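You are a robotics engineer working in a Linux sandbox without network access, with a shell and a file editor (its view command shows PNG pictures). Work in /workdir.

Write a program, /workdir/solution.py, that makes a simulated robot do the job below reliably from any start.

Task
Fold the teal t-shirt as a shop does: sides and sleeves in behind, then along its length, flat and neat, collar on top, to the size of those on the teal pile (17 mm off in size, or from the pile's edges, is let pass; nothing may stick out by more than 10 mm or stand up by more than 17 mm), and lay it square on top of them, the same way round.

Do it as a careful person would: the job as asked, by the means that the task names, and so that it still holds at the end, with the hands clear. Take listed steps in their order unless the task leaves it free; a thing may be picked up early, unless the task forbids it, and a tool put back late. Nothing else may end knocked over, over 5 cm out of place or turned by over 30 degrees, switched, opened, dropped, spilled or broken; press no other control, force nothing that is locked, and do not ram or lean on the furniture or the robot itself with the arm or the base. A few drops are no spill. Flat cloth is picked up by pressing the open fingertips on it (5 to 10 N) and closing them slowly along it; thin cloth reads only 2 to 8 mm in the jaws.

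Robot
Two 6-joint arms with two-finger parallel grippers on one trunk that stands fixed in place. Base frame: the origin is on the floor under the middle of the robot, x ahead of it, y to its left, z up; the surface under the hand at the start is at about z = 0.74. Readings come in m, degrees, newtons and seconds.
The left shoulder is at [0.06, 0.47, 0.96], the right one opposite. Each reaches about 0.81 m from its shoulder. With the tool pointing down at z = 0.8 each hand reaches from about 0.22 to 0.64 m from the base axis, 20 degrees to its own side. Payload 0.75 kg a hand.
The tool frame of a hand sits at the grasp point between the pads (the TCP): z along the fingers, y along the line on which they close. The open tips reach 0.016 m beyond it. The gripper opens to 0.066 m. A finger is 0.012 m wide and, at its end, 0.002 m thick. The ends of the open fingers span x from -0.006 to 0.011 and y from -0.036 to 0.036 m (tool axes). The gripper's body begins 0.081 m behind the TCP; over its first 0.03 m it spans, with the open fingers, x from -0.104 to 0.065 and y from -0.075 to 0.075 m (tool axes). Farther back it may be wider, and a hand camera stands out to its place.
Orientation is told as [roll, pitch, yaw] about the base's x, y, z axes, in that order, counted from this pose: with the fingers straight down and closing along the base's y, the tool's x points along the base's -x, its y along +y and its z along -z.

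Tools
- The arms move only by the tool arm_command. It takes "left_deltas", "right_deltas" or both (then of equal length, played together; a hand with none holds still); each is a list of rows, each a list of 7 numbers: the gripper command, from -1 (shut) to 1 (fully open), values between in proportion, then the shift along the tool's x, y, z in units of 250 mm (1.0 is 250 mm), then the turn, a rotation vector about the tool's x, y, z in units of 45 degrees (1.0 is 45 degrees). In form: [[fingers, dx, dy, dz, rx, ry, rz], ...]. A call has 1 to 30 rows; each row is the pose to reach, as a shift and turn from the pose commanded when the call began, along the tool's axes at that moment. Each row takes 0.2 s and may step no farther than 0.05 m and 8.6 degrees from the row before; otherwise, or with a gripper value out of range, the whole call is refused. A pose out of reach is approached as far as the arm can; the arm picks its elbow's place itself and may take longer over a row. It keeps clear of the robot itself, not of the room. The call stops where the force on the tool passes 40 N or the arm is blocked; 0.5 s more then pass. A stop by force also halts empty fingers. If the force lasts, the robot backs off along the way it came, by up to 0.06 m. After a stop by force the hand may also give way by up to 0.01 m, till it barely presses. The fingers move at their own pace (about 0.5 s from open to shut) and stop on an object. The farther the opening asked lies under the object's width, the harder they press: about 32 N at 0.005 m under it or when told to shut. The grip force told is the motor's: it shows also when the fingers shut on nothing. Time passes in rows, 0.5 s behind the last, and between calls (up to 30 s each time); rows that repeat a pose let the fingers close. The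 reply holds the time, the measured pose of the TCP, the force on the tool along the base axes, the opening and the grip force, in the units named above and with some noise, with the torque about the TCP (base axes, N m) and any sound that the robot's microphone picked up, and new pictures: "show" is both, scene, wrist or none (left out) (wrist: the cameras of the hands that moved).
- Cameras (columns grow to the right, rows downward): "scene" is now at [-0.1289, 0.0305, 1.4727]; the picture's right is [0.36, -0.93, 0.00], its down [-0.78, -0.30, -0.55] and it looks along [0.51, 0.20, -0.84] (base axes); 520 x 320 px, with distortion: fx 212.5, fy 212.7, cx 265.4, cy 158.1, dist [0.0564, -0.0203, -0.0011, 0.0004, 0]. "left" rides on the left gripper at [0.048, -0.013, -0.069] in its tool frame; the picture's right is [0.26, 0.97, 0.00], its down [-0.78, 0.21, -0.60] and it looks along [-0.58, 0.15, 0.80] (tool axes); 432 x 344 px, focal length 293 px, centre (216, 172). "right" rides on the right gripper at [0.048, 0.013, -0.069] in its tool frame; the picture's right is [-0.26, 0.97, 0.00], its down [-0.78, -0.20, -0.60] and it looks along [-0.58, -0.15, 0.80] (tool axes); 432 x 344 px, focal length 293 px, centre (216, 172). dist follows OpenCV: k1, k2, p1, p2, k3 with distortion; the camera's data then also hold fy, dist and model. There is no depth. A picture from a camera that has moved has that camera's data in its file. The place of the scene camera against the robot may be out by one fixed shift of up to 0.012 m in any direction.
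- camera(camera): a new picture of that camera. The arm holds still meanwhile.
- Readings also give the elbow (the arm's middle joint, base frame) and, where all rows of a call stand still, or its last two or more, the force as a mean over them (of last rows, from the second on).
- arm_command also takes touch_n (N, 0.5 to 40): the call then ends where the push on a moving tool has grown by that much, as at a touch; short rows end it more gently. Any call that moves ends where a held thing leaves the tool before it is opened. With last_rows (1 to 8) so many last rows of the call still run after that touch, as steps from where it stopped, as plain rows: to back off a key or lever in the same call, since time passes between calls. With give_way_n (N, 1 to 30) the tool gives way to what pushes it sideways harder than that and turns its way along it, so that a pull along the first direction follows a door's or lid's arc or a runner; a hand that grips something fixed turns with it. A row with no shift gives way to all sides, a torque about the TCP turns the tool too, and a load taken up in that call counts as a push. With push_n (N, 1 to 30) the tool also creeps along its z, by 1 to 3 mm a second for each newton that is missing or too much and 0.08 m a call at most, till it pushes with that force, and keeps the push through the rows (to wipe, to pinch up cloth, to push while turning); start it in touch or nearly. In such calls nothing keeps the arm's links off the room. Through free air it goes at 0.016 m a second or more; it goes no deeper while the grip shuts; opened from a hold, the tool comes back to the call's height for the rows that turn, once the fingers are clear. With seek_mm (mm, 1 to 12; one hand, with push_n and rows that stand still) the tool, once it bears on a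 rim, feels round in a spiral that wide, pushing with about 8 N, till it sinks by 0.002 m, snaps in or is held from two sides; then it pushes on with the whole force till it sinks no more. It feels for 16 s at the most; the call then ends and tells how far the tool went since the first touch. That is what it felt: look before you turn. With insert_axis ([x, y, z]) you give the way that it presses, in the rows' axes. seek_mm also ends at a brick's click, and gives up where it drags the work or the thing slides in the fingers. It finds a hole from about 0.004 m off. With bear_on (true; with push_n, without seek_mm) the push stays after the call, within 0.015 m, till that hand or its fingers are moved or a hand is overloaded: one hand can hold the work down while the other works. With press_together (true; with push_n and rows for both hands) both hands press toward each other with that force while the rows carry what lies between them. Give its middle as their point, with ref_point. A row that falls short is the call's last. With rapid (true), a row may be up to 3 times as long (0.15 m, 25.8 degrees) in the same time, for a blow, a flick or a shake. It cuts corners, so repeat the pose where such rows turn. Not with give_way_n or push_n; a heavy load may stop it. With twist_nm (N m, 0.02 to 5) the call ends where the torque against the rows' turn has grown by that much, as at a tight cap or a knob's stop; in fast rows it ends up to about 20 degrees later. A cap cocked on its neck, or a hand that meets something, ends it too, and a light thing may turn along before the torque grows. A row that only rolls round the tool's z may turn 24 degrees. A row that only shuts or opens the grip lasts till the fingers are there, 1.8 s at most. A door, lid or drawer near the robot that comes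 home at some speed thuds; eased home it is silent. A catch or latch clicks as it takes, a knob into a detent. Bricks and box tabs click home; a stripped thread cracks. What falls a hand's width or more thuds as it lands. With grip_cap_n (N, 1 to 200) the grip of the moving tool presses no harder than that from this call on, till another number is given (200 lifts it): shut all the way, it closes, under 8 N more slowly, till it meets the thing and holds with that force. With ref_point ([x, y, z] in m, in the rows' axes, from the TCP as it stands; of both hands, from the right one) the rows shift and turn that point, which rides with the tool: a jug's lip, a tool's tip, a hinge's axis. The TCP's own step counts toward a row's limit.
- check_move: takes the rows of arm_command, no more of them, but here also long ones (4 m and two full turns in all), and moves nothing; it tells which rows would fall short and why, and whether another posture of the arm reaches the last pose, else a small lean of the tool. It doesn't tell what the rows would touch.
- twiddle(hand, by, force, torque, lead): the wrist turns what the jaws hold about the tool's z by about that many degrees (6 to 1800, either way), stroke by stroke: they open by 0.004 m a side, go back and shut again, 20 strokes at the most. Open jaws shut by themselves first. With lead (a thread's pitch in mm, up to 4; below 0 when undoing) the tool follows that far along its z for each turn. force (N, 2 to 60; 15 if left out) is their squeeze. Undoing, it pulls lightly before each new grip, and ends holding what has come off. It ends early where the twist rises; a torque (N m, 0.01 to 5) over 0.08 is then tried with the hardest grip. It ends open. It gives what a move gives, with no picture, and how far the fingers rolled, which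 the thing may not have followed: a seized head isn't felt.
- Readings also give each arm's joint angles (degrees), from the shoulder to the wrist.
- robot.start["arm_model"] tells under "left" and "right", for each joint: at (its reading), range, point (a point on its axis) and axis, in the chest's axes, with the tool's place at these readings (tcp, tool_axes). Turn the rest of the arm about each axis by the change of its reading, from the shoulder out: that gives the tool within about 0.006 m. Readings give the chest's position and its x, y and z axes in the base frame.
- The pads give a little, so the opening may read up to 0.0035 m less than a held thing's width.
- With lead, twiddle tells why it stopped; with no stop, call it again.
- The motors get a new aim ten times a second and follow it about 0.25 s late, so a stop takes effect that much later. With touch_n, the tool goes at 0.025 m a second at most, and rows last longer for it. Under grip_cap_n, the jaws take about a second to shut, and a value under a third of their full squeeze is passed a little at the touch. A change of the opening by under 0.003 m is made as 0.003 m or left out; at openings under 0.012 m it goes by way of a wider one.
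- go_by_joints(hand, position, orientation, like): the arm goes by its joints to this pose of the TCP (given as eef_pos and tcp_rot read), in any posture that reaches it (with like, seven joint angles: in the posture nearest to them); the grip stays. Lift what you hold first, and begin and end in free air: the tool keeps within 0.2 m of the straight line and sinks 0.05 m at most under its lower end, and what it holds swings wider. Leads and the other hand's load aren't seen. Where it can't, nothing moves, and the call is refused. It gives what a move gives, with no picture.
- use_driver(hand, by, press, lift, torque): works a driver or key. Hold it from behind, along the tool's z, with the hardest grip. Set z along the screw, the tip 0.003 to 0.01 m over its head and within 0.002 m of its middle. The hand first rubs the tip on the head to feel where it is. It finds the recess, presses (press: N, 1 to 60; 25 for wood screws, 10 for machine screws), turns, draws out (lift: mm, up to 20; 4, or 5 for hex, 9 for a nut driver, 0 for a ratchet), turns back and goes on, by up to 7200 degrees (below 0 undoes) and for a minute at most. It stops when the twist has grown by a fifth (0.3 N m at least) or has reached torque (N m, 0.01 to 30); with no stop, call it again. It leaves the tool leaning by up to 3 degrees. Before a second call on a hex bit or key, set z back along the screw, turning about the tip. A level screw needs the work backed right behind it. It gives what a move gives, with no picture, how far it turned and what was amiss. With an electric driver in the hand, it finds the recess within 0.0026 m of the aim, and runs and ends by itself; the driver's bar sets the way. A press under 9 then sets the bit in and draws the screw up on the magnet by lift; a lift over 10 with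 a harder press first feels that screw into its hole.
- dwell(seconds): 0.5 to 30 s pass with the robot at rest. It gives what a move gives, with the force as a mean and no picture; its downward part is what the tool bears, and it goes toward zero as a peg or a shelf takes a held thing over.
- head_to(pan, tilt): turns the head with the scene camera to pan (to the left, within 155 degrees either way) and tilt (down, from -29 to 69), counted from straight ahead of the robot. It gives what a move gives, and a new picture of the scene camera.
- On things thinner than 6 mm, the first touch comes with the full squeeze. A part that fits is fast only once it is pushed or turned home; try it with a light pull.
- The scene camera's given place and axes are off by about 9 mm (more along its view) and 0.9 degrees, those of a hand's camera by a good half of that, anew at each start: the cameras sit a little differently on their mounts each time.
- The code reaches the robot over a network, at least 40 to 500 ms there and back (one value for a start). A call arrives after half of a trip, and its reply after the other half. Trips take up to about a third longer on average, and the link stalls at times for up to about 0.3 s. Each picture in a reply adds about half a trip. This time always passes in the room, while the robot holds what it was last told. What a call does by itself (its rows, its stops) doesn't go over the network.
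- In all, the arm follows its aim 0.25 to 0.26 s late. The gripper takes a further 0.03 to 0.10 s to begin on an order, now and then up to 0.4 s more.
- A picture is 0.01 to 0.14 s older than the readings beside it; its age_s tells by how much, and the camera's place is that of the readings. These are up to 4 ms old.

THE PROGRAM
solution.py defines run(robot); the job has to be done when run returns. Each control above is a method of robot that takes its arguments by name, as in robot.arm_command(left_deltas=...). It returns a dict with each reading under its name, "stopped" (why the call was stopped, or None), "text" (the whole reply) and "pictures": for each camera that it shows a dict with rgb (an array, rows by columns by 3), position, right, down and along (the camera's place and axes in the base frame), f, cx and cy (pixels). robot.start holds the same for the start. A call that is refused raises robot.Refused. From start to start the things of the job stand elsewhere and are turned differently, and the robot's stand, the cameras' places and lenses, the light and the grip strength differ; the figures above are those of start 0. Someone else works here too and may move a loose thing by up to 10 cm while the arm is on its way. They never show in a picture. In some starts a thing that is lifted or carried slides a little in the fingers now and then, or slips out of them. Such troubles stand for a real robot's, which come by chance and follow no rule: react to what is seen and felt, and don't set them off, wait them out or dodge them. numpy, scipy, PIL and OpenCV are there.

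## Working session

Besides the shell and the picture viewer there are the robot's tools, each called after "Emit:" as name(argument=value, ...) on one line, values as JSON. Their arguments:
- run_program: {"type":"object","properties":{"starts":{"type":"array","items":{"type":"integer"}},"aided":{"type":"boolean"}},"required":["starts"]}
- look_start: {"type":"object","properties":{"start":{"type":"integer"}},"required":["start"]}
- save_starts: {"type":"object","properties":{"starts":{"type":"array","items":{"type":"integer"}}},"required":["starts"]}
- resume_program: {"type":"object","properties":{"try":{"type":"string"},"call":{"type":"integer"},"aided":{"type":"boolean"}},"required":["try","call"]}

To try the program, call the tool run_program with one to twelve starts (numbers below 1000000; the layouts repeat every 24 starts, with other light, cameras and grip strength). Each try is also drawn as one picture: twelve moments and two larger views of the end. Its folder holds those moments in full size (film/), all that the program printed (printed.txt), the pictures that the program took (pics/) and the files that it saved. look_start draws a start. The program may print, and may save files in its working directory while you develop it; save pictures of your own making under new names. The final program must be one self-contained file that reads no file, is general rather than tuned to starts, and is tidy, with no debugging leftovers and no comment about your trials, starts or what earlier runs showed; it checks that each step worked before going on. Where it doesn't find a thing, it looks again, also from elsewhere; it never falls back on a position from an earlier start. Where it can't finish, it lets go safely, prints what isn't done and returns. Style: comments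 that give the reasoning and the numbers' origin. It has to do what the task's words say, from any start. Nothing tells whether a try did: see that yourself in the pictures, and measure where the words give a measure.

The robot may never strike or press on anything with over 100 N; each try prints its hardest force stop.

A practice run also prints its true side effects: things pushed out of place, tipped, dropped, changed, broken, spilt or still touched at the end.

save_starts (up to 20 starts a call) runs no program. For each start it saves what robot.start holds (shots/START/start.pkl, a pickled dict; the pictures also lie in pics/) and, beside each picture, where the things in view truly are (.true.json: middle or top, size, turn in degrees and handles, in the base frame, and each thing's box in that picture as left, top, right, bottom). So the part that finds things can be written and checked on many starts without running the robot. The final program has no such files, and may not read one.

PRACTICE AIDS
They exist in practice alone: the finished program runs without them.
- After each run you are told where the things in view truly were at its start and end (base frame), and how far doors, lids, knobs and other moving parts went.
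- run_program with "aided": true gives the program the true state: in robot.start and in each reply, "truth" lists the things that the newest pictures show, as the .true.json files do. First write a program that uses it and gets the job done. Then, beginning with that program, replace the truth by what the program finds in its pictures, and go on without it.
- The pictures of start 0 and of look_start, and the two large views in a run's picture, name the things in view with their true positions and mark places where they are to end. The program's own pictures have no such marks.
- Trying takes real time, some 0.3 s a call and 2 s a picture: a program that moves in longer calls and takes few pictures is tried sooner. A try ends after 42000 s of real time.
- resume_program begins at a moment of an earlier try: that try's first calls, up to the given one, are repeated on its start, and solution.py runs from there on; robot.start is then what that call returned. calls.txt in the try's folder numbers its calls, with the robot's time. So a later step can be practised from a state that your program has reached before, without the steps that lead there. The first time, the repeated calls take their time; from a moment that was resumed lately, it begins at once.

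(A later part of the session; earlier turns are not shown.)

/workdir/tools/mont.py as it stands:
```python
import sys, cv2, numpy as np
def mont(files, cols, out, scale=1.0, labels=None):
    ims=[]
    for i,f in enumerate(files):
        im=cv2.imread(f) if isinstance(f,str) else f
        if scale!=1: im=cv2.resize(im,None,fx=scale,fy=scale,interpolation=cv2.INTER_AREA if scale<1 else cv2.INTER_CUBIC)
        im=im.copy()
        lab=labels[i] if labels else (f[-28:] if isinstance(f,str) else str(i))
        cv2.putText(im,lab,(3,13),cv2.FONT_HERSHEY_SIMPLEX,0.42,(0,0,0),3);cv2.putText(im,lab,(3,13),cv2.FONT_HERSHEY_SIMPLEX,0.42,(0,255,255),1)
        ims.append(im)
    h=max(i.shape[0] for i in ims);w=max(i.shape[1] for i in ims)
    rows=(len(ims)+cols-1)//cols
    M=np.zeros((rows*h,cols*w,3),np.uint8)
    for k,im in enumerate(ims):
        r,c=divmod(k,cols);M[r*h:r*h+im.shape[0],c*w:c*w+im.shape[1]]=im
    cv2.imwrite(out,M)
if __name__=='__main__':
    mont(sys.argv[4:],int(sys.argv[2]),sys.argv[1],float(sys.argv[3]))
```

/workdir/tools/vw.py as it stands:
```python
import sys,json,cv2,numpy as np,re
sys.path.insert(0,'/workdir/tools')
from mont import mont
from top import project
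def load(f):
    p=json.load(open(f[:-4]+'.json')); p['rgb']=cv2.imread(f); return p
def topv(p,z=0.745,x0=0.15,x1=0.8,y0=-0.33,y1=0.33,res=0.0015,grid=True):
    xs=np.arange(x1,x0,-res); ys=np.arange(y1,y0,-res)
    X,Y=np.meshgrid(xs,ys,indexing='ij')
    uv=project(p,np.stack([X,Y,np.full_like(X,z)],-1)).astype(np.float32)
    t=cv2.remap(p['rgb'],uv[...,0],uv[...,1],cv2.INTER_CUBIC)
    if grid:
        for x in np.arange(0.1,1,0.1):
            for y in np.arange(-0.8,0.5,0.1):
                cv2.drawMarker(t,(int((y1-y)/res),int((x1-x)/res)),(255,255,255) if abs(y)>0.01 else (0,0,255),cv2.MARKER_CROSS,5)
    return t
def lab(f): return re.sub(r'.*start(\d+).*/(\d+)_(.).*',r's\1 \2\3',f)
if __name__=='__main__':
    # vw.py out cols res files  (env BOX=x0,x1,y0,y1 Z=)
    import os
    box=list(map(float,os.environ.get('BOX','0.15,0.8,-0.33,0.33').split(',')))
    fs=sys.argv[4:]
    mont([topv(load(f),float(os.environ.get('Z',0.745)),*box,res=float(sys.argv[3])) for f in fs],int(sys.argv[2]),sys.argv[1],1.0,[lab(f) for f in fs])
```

View /workdir/v/a.png

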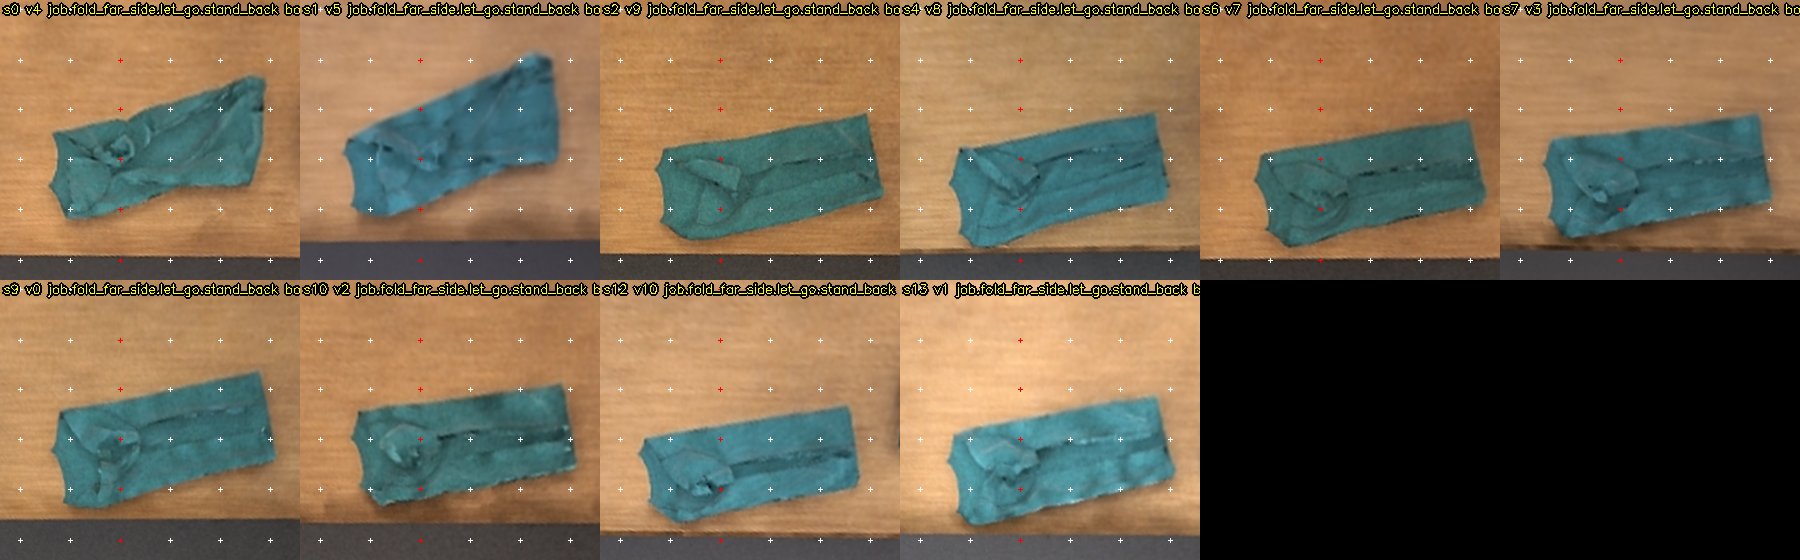

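```bash
cd /workdir && BOX=0.16,0.76,-0.36,0.30 python3 tools/pics.py v/a.png 6 0.95 044 'top:fold_length|stage|fetch|tow' 2 && grep -n "" runs/044_start2/log.txt | sed -n '/fold_length/,$p' | grep -v "     shirt" | cut -c1-250 | head -150
```

```text
182:[46] job.fold_length.pinch both t=126.1 real=998  
183:     left tip [0.4109, 0.2303, 0.8899] [1.0, 0.6, 10.9] err [-4, 5, -10] F [-1.8, 1.3, 0.7] gap 0.0658  
184:     right tip [0.2537, -0.0072, 0.895] [1.0, 17.7, -169.1] err [-1, -5, -5] F [-0.8, -2.4, 0.3] gap 0.066  
186:[47] job.fold_length.pinch both t=127.6 real=999  
187:     left tip [0.3931, 0.1201, 0.7745] [-2.9, 0.6, 10.8] err [-3, 5, -7] F [-1.0, 1.8, 0.7] gap 0.0658  
188:     right tip [0.2768, 0.0896, 0.7745] [5.8, 17.7, -167.1] err [1, -6, -7] F [-1.0, -3.5, 0.9] gap 0.066  
190:  > corner_close_up left [0.4147, 0.125] -> [0.4155 0.1314]
191:  > corner_close_up right [0.2551, 0.098] -> [0.2532 0.0879]
192:[48] job.fold_length.pinch both t=129.0 real=1003  
193:     left tip [0.3943, 0.1191, 0.7634] [-3.3, 0.6, 10.7] err [-5, 1, -7] F [-1.3, 1.2, 0.1] gap 0.0398  
194:     right tip [0.272, 0.0864, 0.7575] [5.6, 17.6, -167.3] err [1, -5, -13] F [2.0, 5.7, 1.6] gap 0.04  
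196:[49] job.fold_length.pinch both t=129.8 real=1008  
197:     left tip [0.3976, 0.1217, 0.751] [-3.3, 0.6, 10.8] err [-4, 1, -7] F [-0.5, 1.9, 0.4] gap 0.0398  
198:     right tip [0.272, 0.0874, 0.757] [5.2, 17.7, -167.2] err [2, -3, -6] F [0.3, -0.6, 7.6] gap 0.04  
200:[50] job.fold_length.pinch! both t=137.4 real=1113  
201:     left tip [0.3995, 0.1188, 0.7433] [-3.9, 0.3, 10.9] err [-2, -2, -14] F [-0.6, -0.2, 4.3] gap 0.0063  
202:     right tip [0.2719, 0.0883, 0.7572] [5.0, 17.8, -167.1] err [1, -2, -6] F [-0.1, -2.1, 6.2] gap 0.0018  
204:[51] job.fold_length.carry both t=140.0 real=1141  
205:     left tip [0.3767, 0.2337, 0.9711] [0.8, 1.0, 11.3] err [0, -3, -9] F [1.5, -1.2, 0.4] gap 0.0022  
206:     right tip [0.2499, 0.2017, 0.9706] [-33.6, 29.8, 176.9] err [1, -4, -9] F [-1.1, -4.1, 0.1] gap 0.0016  
208:HEM [0.3239, 0.1069] [-0.1893, 0.0] -0.1838361756295505
209:[52] job.fold_length.carry both t=143.4 real=1174  
210:     left tip [0.4033, 0.0976, 0.7609] [8.8, 0.6, 11.1] err [-2, 6, -4] F [-3.0, 2.0, 1.4] gap 0.0021  
211:     right tip [0.2704, 0.0655, 0.76] [-8.6, 17.8, -171.6] err [-7, 4, -5] F [0.7, 4.8, 1.8] gap 0.0016  
213:[53] job.fold_length.let_go.stand_back both t=149.3 real=1205  
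214:     left tip [0.3381, 0.3413, 1.0444] [1.7, -15.8, -9.6] err [1, -1, -4] F [1.6, -0.5, 1.1] gap 0.0505  
215:     right tip [0.2918, -0.3055, 1.0439] [-20.0, -17.0, 80.7] err [-3, 1, -5] F [1.0, 0.5, 0.4] gap 0.0505  
217:[54] job.fold_length.let_go.stand_back both t=151.5 real=1207  
218:     left tip [0.298, 0.4498, 1.1126] [-0.8, -23.9, -19.6] err [-2, 0, -7] F [-0.2, -0.7, -1.1] gap 0.0655  
219:     right tip [0.2938, -0.4526, 1.1099] [1.0, -24.9, 20.1] err [-6, -3, -10] F [-0.3, 1.0, -1.5] gap 0.0655  
221:  > folded -> F(0.347,0.166,-88.3)
222:[55] job.stage.slide.press both t=155.4 real=1211  
223:     left tip [0.3975, 0.2354, 0.7729] [4.2, -17.3, -48.7] err [2, 1, 3] F [0.2, 0.1, 1.1] gap 0.0  
224:     right tip [0.2987, 0.1507, 0.7717] [20.1, 9.7, -46.4] err [1, 3, 2] F [0.3, 1.1, 0.0] gap 0.0  
226:[56] job.stage.slide.press! both t=161.1 real=1280  
227:     left tip [0.429, 0.0614, 0.7467] [-17.3, -0.6, 40.4] err [9, 2, -23] F [-1.4, 2.6, 3.3] gap 0.0  
228:     right tip [0.5126, -0.0369, 0.7468] [1.5, -18.4, 39.8] err [-7, 22, -23] F [-4.9, -1.0, 5.4] gap 0.0  
230:[57] job.stage.slide.press.stand_back both t=164.7 real=1299  
231:     left tip [0.2986, 0.4517, 1.1114] [-0.9, -24.2, -19.6] err [-1, 2, -9] F [0.5, -0.7, -1.0] gap 0.066  
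232:     right tip [0.3031, -0.455, 1.1103] [0.1, -24.3, 19.7] err [3, -5, -10] F [-0.4, 0.5, -1.8] gap 0.0658  
234:  > folded -> F(0.503,0.043,26.5)
235:[58] job.stage.slide.press both t=168.0 real=1302  
236:     left tip [0.4154, 0.0711, 0.7707] [-17.5, -4.7, 26.7] err [0, -1, 1] F [0.1, -0.2, 1.3] gap 0.0  
237:     right tip [0.4854, -0.0539, 0.7702] [5.6, -17.2, 25.6] err [12, -10, 0] F [0.8, 0.5, 0.5] gap 0.0  
239:[59] job.stage.slide.press! both t=172.3 real=1347  
240:     left tip [0.5671, 0.0594, 0.7466] [-11.6, -13.6, 0.8] err [-3, -12, -23] F [-4.5, 1.8, 3.3] gap 0.0  
241:     right tip [0.5772, -0.0709, 0.7499] [10.5, -13.8, -0.5] err [7, 0, -20] F [-5.0, -3.0, 2.7] gap 0.0  
243:[60] job.stage.slide.press.stand_back both t=175.9 real=1369  
244:     left tip [0.2994, 0.4537, 1.1114] [-0.8, -24.7, -19.0] err [-1, 4, -9] F [0.4, -0.4, -1.4] gap 0.066  
245:     right tip [0.2951, -0.4551, 1.1089] [1.2, -24.7, 18.2] err [-5, -5, -11] F [0.4, 0.1, -1.4] gap 0.066  
247:  > folded -> F(0.358,-0.594,-27.1)
248:[61] job.fetch_pile.slide.press right t=178.4 real=1370  
249:     right tip [0.3572, -0.5932, 0.8105] [1.4, -0.3, -27.7] err [-1, 0, -3] F [1.2, -0.7, 1.0] gap 0.0  
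251:[62] job.fetch_pile.slide.press! right t=185.0 real=1385  
252:     right tip [0.372, -0.1766, 0.7949] [0.7, -0.8, -28.6] err [12, -12, -19] F [-1.6, -5.9, 9.6] gap 0.0  
254:[63] job.fetch_pile.slide.press.stand_back right t=187.7 real=1390  
255:     right tip [0.2937, -0.442, 1.1059] [1.1, -23.9, 19.8] err [-6, 8, -14] F [-0.1, 0.3, -2.3] gap 0.066  
257:  > folded -> F(0.370,-0.165,-26.4)
258:[64] job.fetch_pile.slide.press both t=191.5 real=1392  
259:     left tip [0.4039, -0.1014, 0.8066] [-11.4, -18.0, -24.4] err [5, 5, -7] F [-2.8, 3.5, 0.6] gap 0.0  
260:     right tip [0.3365, -0.2117, 0.8129] [17.1, -6.4, -26.9] err [-4, 12, -1] F [-0.1, -0.3, 0.3] gap 0.0  
262:[65] job.fetch_pile.slide.press! both t=196.1 real=1403  
263:     left tip [0.3561, 0.0459, 0.7951] [-17.9, -12.6, 1.7] err [11, -31, -19] F [0.2, -8.1, 12.4] gap 0.0  
264:     right tip [0.3394, -0.0684, 0.7955] [14.3, -10.0, -0.7] err [-6, 9, -18] F [-1.8, -4.2, 4.6] gap 0.0  
266:[66] job.fetch_pile.slide.press.stand_back both t=199.3 real=1407  
267:     left tip [0.3047, 0.4547, 1.114] [1.7, -21.6, -19.8] err [5, 5, -6] F [-0.3, 0.5, -0.9] gap 0.066  
268:     right tip [0.2992, -0.4471, 1.1065] [1.6, -24.4, 19.0] err [-1, 3, -13] F [-0.6, -0.4, -0.8] gap 0.0658  
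270:  > folded -> F(0.348,-0.010,3.8)
271:  > folded -> F(0.618,-0.008,-7.4)
272:SHIRT F(0.603,-0.006,-7.4) PILE F(0.348,-0.010,3.8)
273:[67] job.tow_onto_pile both t=203.8 real=1411  
274:     left tip [0.2371, 0.0707, 0.8507] [1.2, 10.0, 94.8] err [4, 24, -14] F [-0.7, 1.8, 0.7] gap 0.066  
275:     right tip [0.2421, -0.0838, 0.861] [0.0, 13.8, -85.9] err [0, -1, -4] F [-0.8, -2.2, 0.2] gap 0.0658  
277:  > corner_close_up left [0.2269, 0.0718] -> [0.2372 0.0726]
278:  > corner_close_up right [0.2388, -0.1078] -> [ 0.2444 -0.1162]
279:[68] job.tow_onto_pile.pinch both t=206.2 real=1413  
280:     left tip [0.5076, 0.1004, 0.8035] [0.1, 11.3, 83.6] err [2, 23, -18] F [0.4, -1.2, -0.1] gap 0.066  
281:     right tip [0.4879, -0.0551, 0.8236] [1.8, 14.5, -97.1] err [0, 6, 2] F [-0.5, 1.2, 0.5] gap 0.0658  
283:  > corner_close_up left [0.5007, 0.0982] -> [0.5307 0.0786]
284:  > corner_close_up right [0.4773, -0.0803] -> [ 0.503  -0.1063]
285:[69] job.tow_onto_pile.pinch both t=207.3 real=1416  
286:     left tip [0.5321, 0.0674, 0.7535] [0.5, 11.2, 83.0] err [-2, 28, -27] F [-4.0, 2.4, 1.5] gap 0.045 !!slack -0.009 
287:     right tip [0.5126, -0.0875, 0.7671] [2.1, 14.8, -97.2] err [0, 8, 5] F [0.5, 0.7, 0.4] gap 0.0449  
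289:[70] job.tow_onto_pile.pinch both t=208.1 real=1425  ['left hand out of reach, approached as far as the arm can: row 1 (row 1: joint 2 at its end (1 is at the shoulder); short by 0.01 m and 0.0 degrees)']
290:     left tip [0.5327, 0.067, 0.7534] [0.4, 11.2, 83.1] err [-5, 33, -22] F [-3.2, 2.2, 0.9] gap 0.045 !!slack -0.013 
291:     right tip [0.5138, -0.0862, 0.754] [2.4, 15.1, -96.9] err [1, 10, 7] F [-0.6, 0.7, 3.3] gap 0.0449  
293:[71] job.tow_onto_pile.pinch! both t=209.1 real=1437  ['left hand out of reach, approached as far as the arm can: row 1 (row 1: joint 2 at its end (1 is at the shoulder); short by 0.031 m and 3.0 degrees)']
294:     left tip [0.5319, 0.0631, 0.7533] [0.0, 11.4, 82.9] err [-6, 30, -22] F [-0.1, 0.8, 1.6] gap 0.045 !!slack -0.013 
295:     right tip [0.5122, -0.0896, 0.75] [2.2, 14.4, -96.5] err [-1, 6, 3] F [-0.4, 1.6, 5.3] gap 0.0449  
297:[72] job.tow_onto_pile.pinch both t=210.6 real=1459  
298:     left tip [0.5297, 0.064, 0.7549] [0.9, 11.1, 83.5] err [-2, 1, -10] F [-0.9, 0.3, -0.6] gap 0.0201 !!slack -0.003 
299:     right tip [0.5109, -0.0961, 0.7479] [1.5, 13.4, -96.8] err [-1, -6, -14] F [3.1, 2.2, 2.4] gap 0.0199  
301:[73] job.tow_onto_pile.pinch both t=212.0 real=1478  
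302:     left tip [0.5364, 0.0559, 0.8092] [-6.7, 39.3, 78.4] err [-3, -2, -13] F [4.0, -1.3, -1.2] gap 0.0658  
303:     right tip [0.5163, -0.1008, 0.7967] [4.4, 12.3, -96.7] err [0, -13, -25] F [2.5, 1.9, -0.6] gap 0.066  
305:  > corner_close_up left [0.5307, 0.0786] -> [0.5199 0.0743]
306:  > corner_close_up right [0.503, -0.1063] -> [ 0.5068 -0.121 ]
307:[74] job.tow_onto_pile.pinch both t=213.4 real=1482  
308:     left tip [0.532, 0.0573, 0.783] [-8.7, 40.2, 77.2] err [1, -2, 8] F [0.4, -1.2, 1.0] gap 0.0449  
309:     right tip [0.5206, -0.0991, 0.778] [5.5, 12.8, -96.5] err [1, -6, -9] F [0.4, 0.9, 0.7] gap 0.045  
311:[75] job.tow_onto_pile.pinch both t=214.2 real=1488  
312:     left tip [0.5292, 0.057, 0.7524] [-8.7, 40.2, 77.3] err [2, -3, 8] F [0.5, -0.7, 0.1] gap 0.0449  
313:     right tip [0.5189, -0.1039, 0.7522] [5.6, 12.9, -96.3] err [1, -5, -7] F [0.3, 1.1, 1.3] gap 0.045  
315:[76] job.tow_onto_pile.pinch! both t=222.8 real=1640  
316:     left tip [0.5354, 0.0463, 0.748] [-9.3, 40.8, 77.7] err [9, -14, 3] F [-1.8, 3.8, 8.2] gap 0.0085  
317:     right tip [0.5246, -0.1027, 0.7449] [6.0, 13.8, -96.6] err [6, -4, -14] F [-1.4, -1.4, 8.2] gap 0.0037  
319:[77] job.tow_onto_pile.carry both t=225.8 real=1677  
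320:     left tip [0.418, 0.0647, 0.8775] [-8.6, 11.4, 85.8] err [-7, -1, -23] F [1.9, -2.6, 0.3] gap 0.004  
321:     right tip [0.4347, -0.0868, 0.8782] [8.5, 11.5, -79.1] err [-1, -3, -22] F [2.1, 1.9, -0.8] gap 0.0034  
323:TELL edge [0.349, -0.015, 0.792] -87.0 [[71, 82, 72], [100, -108, 8], [214, -67, -51], [206, 95, -50]] 0.897
324:[78] job.tow_onto_pile.carry both t=227.8 real=1703  
325:     left tip [0.3201, 0.0602, 0.8818] [-13.8, 9.9, 82.3] err [-6, 2, -18] F [1.1, -2.6, -0.7] gap 0.0039  
326:     right tip [0.3351, -0.093, 0.8837] [13.6, 10.1, -75.6] err [0, -3, -16] F [0.8, 1.7, -1.2] gap 0.0034  
328:TELL mid [0.348, -0.015, 0.792] -87.0 [[-26, 80, 77], [-24, -78, 64], [143, -70, -35], [139, 87, -36]] 0.903
329:[79] job.tow_onto_pile.carry both t=230.0 real=1728  
330:     left tip [0.238, 0.0553, 0.8187] [-15.3, 10.9, 82.2] err [-4, 2, -6] F [0.2, -0.4, 0.8] gap 0.0039  
331:     right tip [0.253, -0.0988, 0.8225] [14.9, 11.0, -75.5] err [1, -3, -2] F [1.2, 0.5, 0.5] gap 0.0034  
333:TELL down [0.348, -0.015, 0.792] -87.0 [[-111, 78, 14], [-98, -87, 19], [103, -76, 9], [93, 97, 0]] 0.842
334:[80] job.tow_onto_pile.let_go.stand_back both t=239.6 real=1804  
335:     left tip [0.2955, 0.4485, 1.1097] [0.1, -24.1, -20.6] err [-4, -1, -10] F [-0.9, -0.2, -1.8] gap 0.0658  
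336:     right tip [0.2982, -0.4474, 1.1129] [0.1, -23.8, 19.9] err [-2, 3, -7] F [-0.8, -1.0, -1.6] gap 0.066  
338:  > folded -> F(0.317,-0.014,10.4)
339:[81] job.peek.look_down right t=243.5 real=1806  
340:     right tip [0.3344, -0.0012, 1.0387] [-0.5, 35.1, -92.0] err [-1, -4, -15] F [-2.3, -2.3, -0.8] gap 0.066  
342:SLABS laid [(0.348, -0.015, 3.0), (0.355, -0.019, 4.0), (0.36, -0.015, 2.0)]
343:TELL laid [0.348, -0.015, 0.792] -87.0 [[-119, 80, 10], [-109, -82, 16], [103, -76, 9], [94, 96, 11]] 0.839
344:[82] job.peek.stand_back both t=247.2 real=1809  
345:     left tip [0.296, 0.4477, 1.1115] [0.1, -24.4, -20.9] err [-4, -2, -8] F [-1.3, -0.6, -1.2] gap 0.0658  
346:     right tip [0.3008, -0.4494, 1.1173] [-0.2, -24.1, 20.1] err [1, 1, -3] F [1.6, -0.1, 0.8] gap 0.066  
348:[83] job.return_pile.shove left t=250.3 real=1811  
349:     left tip [0.3392, 0.1224, 0.7536] [0.1, -23.6, -87.4] err [-6, -2, -6] F [0.4, 0.2, 0.5] gap 0.0658  
351:[84] job.return_pile.shove left t=252.2 real=1822 stopped in row 7 (left hand): the force on the tool passed its limit at 40 N (the readings are from after the stop); the commanded pose is now the measured one 
352:     left tip [0.3504, 0.0652, 0.7448] [-0.5, -22.9, -85.6] err [3, 165, -7] F [0.7, -4.4, 2.0] gap 0.0658  
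354:[85] job.return_pile.shove.stand_back left t=255.8 real=1830  
355:     left tip [0.2973, 0.4552, 1.116] [-1.1, -24.3, -19.5] err [-3, 5, -4] F [0.6, -0.5, -0.6] gap 0.0658  
357:TROUBLE no folded shirt with its print on top is in view
```

View /workdir/v/a.png

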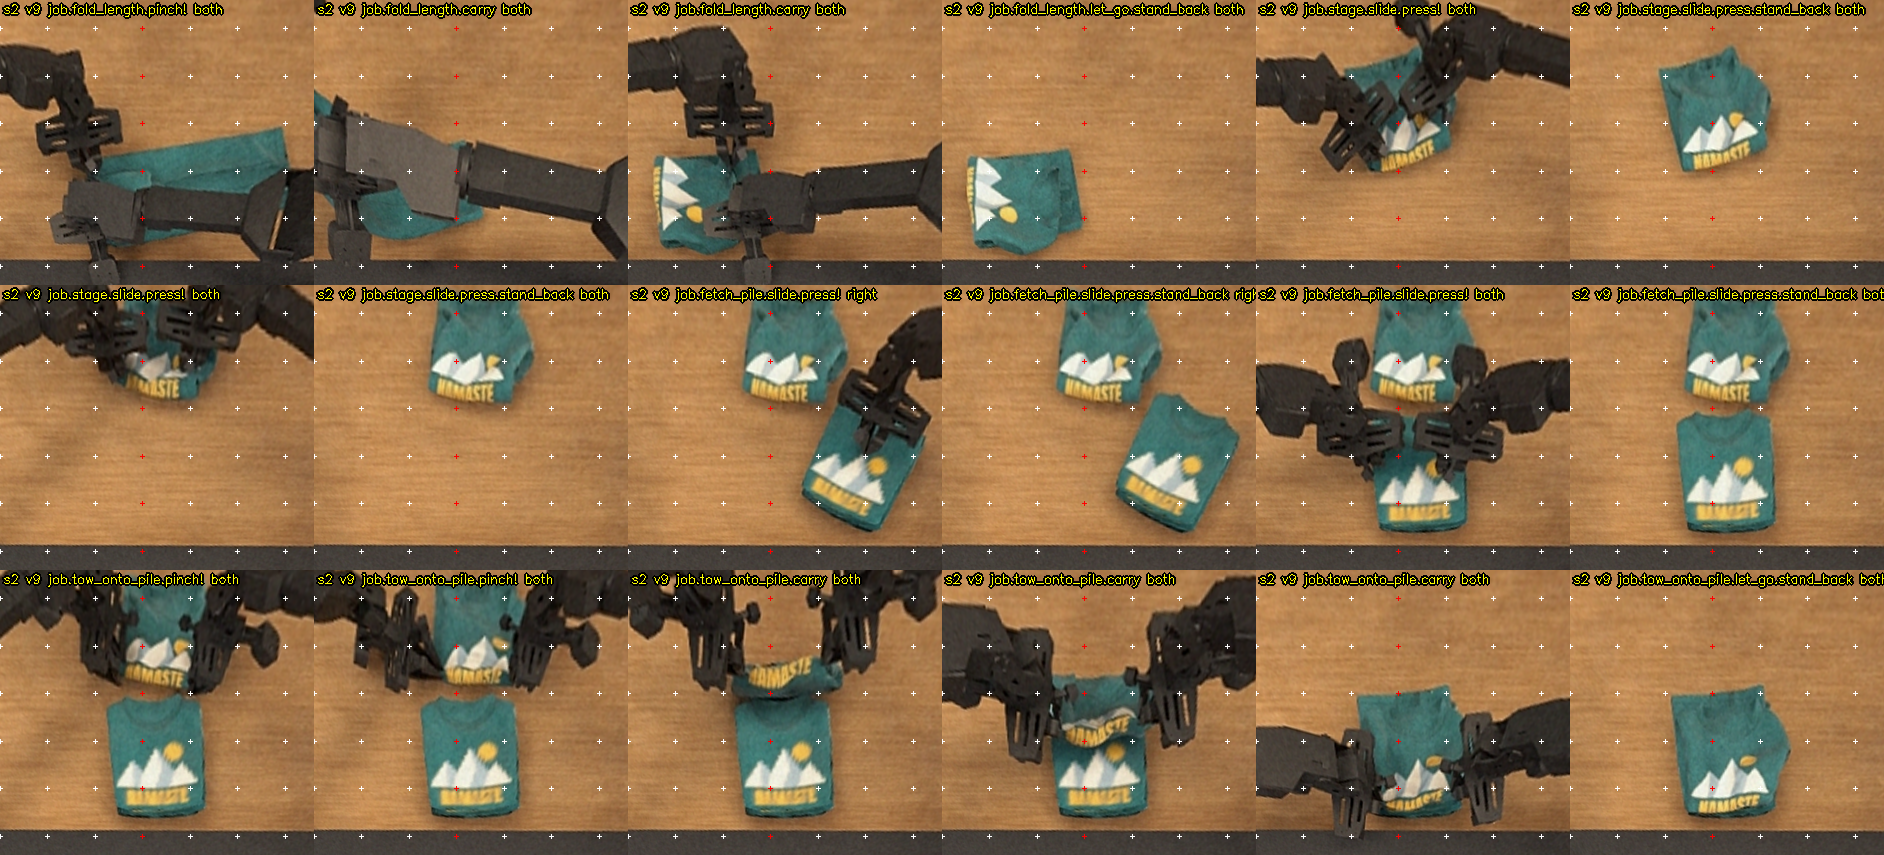

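```bash
cd /workdir && BOX=0.18,0.66,-0.34,0.20 python3 tools/pics.py v/a.png 6 1.15 044 'top:smooth.press.stand_back:-1,top:fold_far_side.pinch!:-1,top:fold_far_side.carry:-1,top:fold_far_side.let_go:-1,l:fold_far_side.carry:-1,r:fold_far_side.carry:-1' 0,1,4,7 2>&1 | tail -3; for s in 0 1; do grep -n "" runs/044_start$s/log.txt | sed -n '/fold_far_side/,/fold_length/p' | cut -c1-250 | head -60; done
```

```text
133:[33] job.fold_far_side.pinch both t=112.8 real=808  
134:     left tip [0.5828, 0.0353, 0.7703] [-2.9, -35.5, -49.0] err [-6, 1, -12] F [-2.6, 2.3, 0.2] gap 0.0655  
135:     right tip [0.5445, -0.2777, 0.7758] [-3.5, -0.5, -73.3] err [-3, -15, -6] F [-2.7, -0.9, 1.1] gap 0.066  
136:     shirt [[0.565, -0.277, 0.742], [0.415, -0.228, 0.756], [0.375, 0.099, 0.748], [0.601, 0.054, 0.743]] [0.39, 0.132, 0.742] 0.777
137:  > corner_close_up left [0.6005, 0.0505] -> [0.5968 0.0599]
138:  > corner_close_up right [0.5588, -0.274] -> [ 0.5644 -0.2727]
139:[34] job.fold_far_side.pinch both t=114.8 real=817  
140:     left tip [0.5785, 0.0406, 0.756] [-2.7, -35.5, -50.0] err [-9, -6, -19] F [2.9, -2.0, -0.7] gap 0.0398  
141:     right tip [0.5548, -0.2611, 0.7621] [-3.3, -0.3, -73.3] err [-2, -13, -7] F [-2.8, -1.2, 0.9] gap 0.04  
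142:     shirt [[0.565, -0.277, 0.742], [0.415, -0.228, 0.756], [0.375, 0.099, 0.748], [0.601, 0.056, 0.744]] [0.39, 0.132, 0.742] 0.777
143:[35] job.fold_far_side.pinch both t=116.0 real=830  
144:     left tip [0.5815, 0.047, 0.7528] [-2.6, -35.7, -50.1] err [-9, -6, -15] F [2.9, -1.5, -0.8] gap 0.0398  
145:     right tip [0.5575, -0.26, 0.7559] [-2.5, -0.2, -73.4] err [2, -11, -2] F [0.4, 0.3, 0.6] gap 0.04  
146:     shirt [[0.565, -0.277, 0.742], [0.415, -0.227, 0.756], [0.375, 0.099, 0.748], [0.604, 0.063, 0.744]] [0.39, 0.132, 0.742] 0.777
147:[36] job.fold_far_side.pinch! both t=125.4 real=967  
148:     left tip [0.5969, 0.0339, 0.7492] [-2.6, -37.5, -49.5] err [7, -20, -18] F [-1.9, 2.7, 6.1] gap 0.0029  
149:     right tip [0.5569, -0.2597, 0.7415] [-2.4, -0.1, -73.4] err [1, -11, -16] F [1.5, 0.5, 6.1] gap 0.0023  
150:     shirt [[0.564, -0.277, 0.75], [0.425, -0.222, 0.756], [0.392, 0.097, 0.749], [0.601, 0.052, 0.748]] [0.408, 0.129, 0.742] 0.778
151:[37] job.fold_far_side.carry both t=129.2 real=1020  
152:     left tip [0.402, -0.0141, 0.7539] [15.1, 4.9, -87.3] err [1, 4, -8] F [0.6, -1.6, -0.1] gap 0.0026  
153:     right tip [0.5445, -0.2657, 0.7475] [14.6, -0.2, -72.9] err [-4, -4, -10] F [2.4, 1.3, -0.5] gap 0.0023  
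154:     shirt [[0.551, -0.285, 0.752], [0.436, -0.219, 0.757], [0.39, 0.097, 0.748], [0.412, -0.002, 0.764]] [0.405, 0.13, 0.742] 0.784
155:[38] job.fold_far_side.let_go.stand_back both t=134.7 real=1065  
156:     left tip [0.2998, 0.4485, 1.1121] [-0.5, -23.6, -20.1] err [0, -2, -8] F [0.0, -0.4, -0.9] gap 0.066  
157:     right tip [0.297, -0.4482, 1.1147] [0.7, -24.0, 19.3] err [-3, 2, -5] F [1.1, 1.1, -1.4] gap 0.0658  
158:     shirt [[0.573, -0.28, 0.743], [0.435, -0.219, 0.757], [0.39, 0.097, 0.748], [0.423, 0.001, 0.777]] [0.405, 0.13, 0.742] 0.782
159:  > rectangle -> F(0.423,-0.078,-73.2) 0.4627 0.1715
160:[39] job.fold_length.pinch both t=140.1 real=1068  
171:[45] job.fold_far_side.pinch both t=130.1 real=1073  
172:     left tip [0.5672, 0.0673, 0.7723] [-2.4, -22.0, -47.3] err [-8, 2, -10] F [-2.7, 2.5, 0.3] gap 0.0658  
173:     right tip [0.5409, -0.2661, 0.776] [-3.3, -0.5, -71.3] err [-1, -17, -6] F [-2.8, -1.7, 0.9] gap 0.0659  
174:     shirt [[0.562, -0.262, 0.742], [0.401, -0.237, 0.755], [0.399, 0.066, 0.745], [0.584, 0.084, 0.745]] [0.337, 0.134, 0.742] 0.771
175:  > corner_close_up left [0.5865, 0.082] -> [0.5869 0.0836]
176:  > corner_close_up right [0.5528, -0.26] -> [ 0.5601 -0.2594]
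177:[46] job.fold_far_side.pinch both t=131.6 real=1074  
178:     left tip [0.5708, 0.0655, 0.7633] [-2.3, -21.9, -48.0] err [-10, -2, -9] F [-3.0, 2.4, 0.5] gap 0.0398  
179:     right tip [0.5491, -0.2491, 0.7629] [-3.0, -0.4, -71.0] err [-1, -16, -6] F [-4.1, -2.0, 0.0] gap 0.04  
180:     shirt [[0.562, -0.262, 0.742], [0.401, -0.237, 0.755], [0.399, 0.066, 0.745], [0.584, 0.084, 0.745]] [0.337, 0.134, 0.742] 0.771
181:[47] job.fold_far_side.pinch both t=132.7 real=1076  
182:     left tip [0.5743, 0.0702, 0.7507] [-2.3, -21.8, -47.9] err [-9, -1, -9] F [-3.0, 2.7, 0.2] gap 0.0398  
183:     right tip [0.552, -0.2477, 0.7549] [-2.4, -0.4, -71.1] err [2, -14, -2] F [-0.2, -0.7, 0.3] gap 0.04  
184:     shirt [[0.562, -0.262, 0.742], [0.401, -0.237, 0.755], [0.399, 0.066, 0.745], [0.584, 0.084, 0.745]] [0.337, 0.134, 0.742] 0.771
185:[48] job.fold_far_side.pinch! both t=140.9 real=1143  
186:     left tip [0.5848, 0.0627, 0.7411] [-2.1, -23.1, -48.1] err [2, -9, -18] F [-3.5, 2.4, 6.0] gap 0.0024  
187:     right tip [0.5516, -0.2466, 0.7417] [-2.6, 0.0, -71.3] err [2, -13, -15] F [-2.4, -2.3, 5.9] gap 0.0  
188:     shirt [[0.564, -0.262, 0.743], [0.401, -0.236, 0.754], [0.405, 0.065, 0.745], [0.578, 0.064, 0.741]] [0.342, 0.133, 0.742] 0.771
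189:[49] job.fold_far_side.pinch right t=143.1 real=1163  
190:     right tip [0.5487, -0.2476, 0.7422] [-3.4, -0.1, -71.3] err [-3, -1, -11] F [2.1, 0.7, 1.1] gap 0.02  
191:     shirt [[0.561, -0.263, 0.742], [0.401, -0.236, 0.754], [0.405, 0.065, 0.745], [0.578, 0.064, 0.741]] [0.342, 0.133, 0.742] 0.771
192:[50] job.fold_far_side.pinch right t=144.7 real=1178  
193:     right tip [0.5374, -0.2521, 0.7609] [-8.0, -0.3, -71.0] err [-9, -3, -21] F [-0.3, 0.6, -1.1] gap 0.0658  
194:     shirt [[0.574, -0.257, 0.742], [0.409, -0.234, 0.754], [0.405, 0.065, 0.745], [0.578, 0.064, 0.741]] [0.343, 0.132, 0.742] 0.771
195:  > corner_close_up right [0.5601, -0.2594] -> [ 0.5726 -0.2539]
196:[51] job.fold_far_side.pinch right t=146.4 real=1194  
197:     right tip [0.5639, -0.2394, 0.7768] [-6.5, 0.0, -71.0] err [-3, 2, -6] F [-3.4, -1.8, 0.1] gap 0.0398  
198:     shirt [[0.574, -0.257, 0.742], [0.409, -0.234, 0.754], [0.405, 0.065, 0.745], [0.578, 0.064, 0.741]] [0.343, 0.132, 0.742] 0.771
199:[52] job.fold_far_side.pinch right t=147.5 real=1204  
200:     right tip [0.5624, -0.2427, 0.7548] [-6.0, 0.1, -71.0] err [0, 3, -2] F [0.2, -0.3, -0.2] gap 0.0398  
201:     shirt [[0.574, -0.257, 0.742], [0.409, -0.234, 0.754], [0.406, 0.065, 0.745], [0.578, 0.064, 0.741]] [0.343, 0.132, 0.742] 0.771
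202:[53] job.fold_far_side.pinch! right t=155.4 real=1287  
203:     right tip [0.5622, -0.2432, 0.7414] [-5.5, 0.1, -70.8] err [0, 2, -15] F [0.1, 0.4, 7.2] gap 0.0  
204:     shirt [[0.575, -0.257, 0.743], [0.409, -0.234, 0.754], [0.406, 0.065, 0.745], [0.578, 0.064, 0.741]] [0.343, 0.132, 0.742] 0.771
205:[54] job.fold_far_side.pinch right t=157.3 real=1306  
206:     right tip [0.5601, -0.2445, 0.7428] [-6.2, 0.0, -70.7] err [-2, -1, -11] F [3.5, 1.8, 3.2] gap 0.0202  
207:     shirt [[0.581, -0.254, 0.742], [0.413, -0.234, 0.754], [0.406, 0.065, 0.745], [0.578, 0.064, 0.741]] [0.343, 0.132, 0.742] 0.771
208:[55] job.fold_far_side.pinch right t=158.9 real=1320  
209:     right tip [0.5499, -0.2514, 0.7625] [-1.0, -0.3, -70.8] err [-6, -6, -19] F [3.6, 2.2, -0.7] gap 0.0659  
210:     shirt [[0.591, -0.251, 0.742], [0.424, -0.235, 0.754], [0.407, 0.064, 0.745], [0.578, 0.064, 0.741]] [0.343, 0.13, 0.742] 0.771
211:  > corner_close_up right [0.5726, -0.2539] -> [ 0.5879 -0.2492]
212:[56] job.fold_far_side.pinch right t=160.2 real=1329  
213:     right tip [0.5702, -0.2412, 0.7742] [0.1, -0.2, -70.8] err [-6, -7, -7] F [-2.7, -1.4, -0.9] gap 0.04  
214:     shirt [[0.591, -0.251, 0.742], [0.424, -0.235, 0.754], [0.407, 0.064, 0.745], [0.578, 0.064, 0.741]] [0.343, 0.13, 0.742] 0.771
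215:[57] job.fold_far_side.pinch right t=161.3 real=1336  
216:     right tip [0.5744, -0.2397, 0.7553] [0.7, -0.2, -70.8] err [-2, -5, -2] F [-0.1, 0.6, 0.3] gap 0.04  
217:     shirt [[0.591, -0.251, 0.742], [0.424, -0.235, 0.754], [0.407, 0.064, 0.745], [0.578, 0.064, 0.741]] [0.343, 0.13, 0.742] 0.771
218:[58] job.fold_far_side.pinch! right t=164.7 real=1362  
219:     right tip [0.5757, -0.2382, 0.742] [1.1, -0.1, -70.8] err [0, -4, -16] F [-2.6, -2.3, 8.7] gap 0.0022  
220:     shirt [[0.58, -0.253, 0.748], [0.433, -0.232, 0.753], [0.408, 0.063, 0.745], [0.578, 0.064, 0.741]] [0.343, 0.129, 0.742] 0.771
221:[59] job.fold_far_side.carry both t=168.5 real=1401  
222:     left tip [0.3681, -0.0244, 0.7543] [15.2, 4.5, -85.0] err [-1, 2, -8] F [0.9, -2.4, -0.3] gap 0.0022  
223:     right tip [0.5525, -0.2484, 0.7451] [15.0, -0.2, -70.8] err [-1, -1, -13] F [2.8, 0.4, 4.0] gap 0.0021  
224:     shirt [[0.556, -0.264, 0.751], [0.432, -0.232, 0.753], [0.407, 0.062, 0.746], [0.362, -0.023, 0.757]] [0.344, 0.128, 0.742] 0.781
225:[60] job.fold_far_side.let_go.stand_back both t=173.6 real=1425  
226:     left tip [0.2983, 0.4532, 1.1094] [-0.7, -24.3, -19.4] err [-2, 3, -11] F [0.3, -0.1, -0.9] gap 0.0659  
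227:     right tip [0.2992, -0.4472, 1.1076] [0.5, -24.0, 19.6] err [-1, 3, -12] F [-0.3, 0.5, -0.9] gap 0.0659  
228:     shirt [[0.575, -0.259, 0.743], [0.432, -0.232, 0.753], [0.408, 0.063, 0.745], [0.362, -0.026, 0.76]] [0.344, 0.129, 0.742] 0.777
229:  > rectangle -> F(0.410,-0.072,-67.9) 0.4642 0.1788
230:[61] job.fold_length.pinch both t=179.1 real=1428  
```

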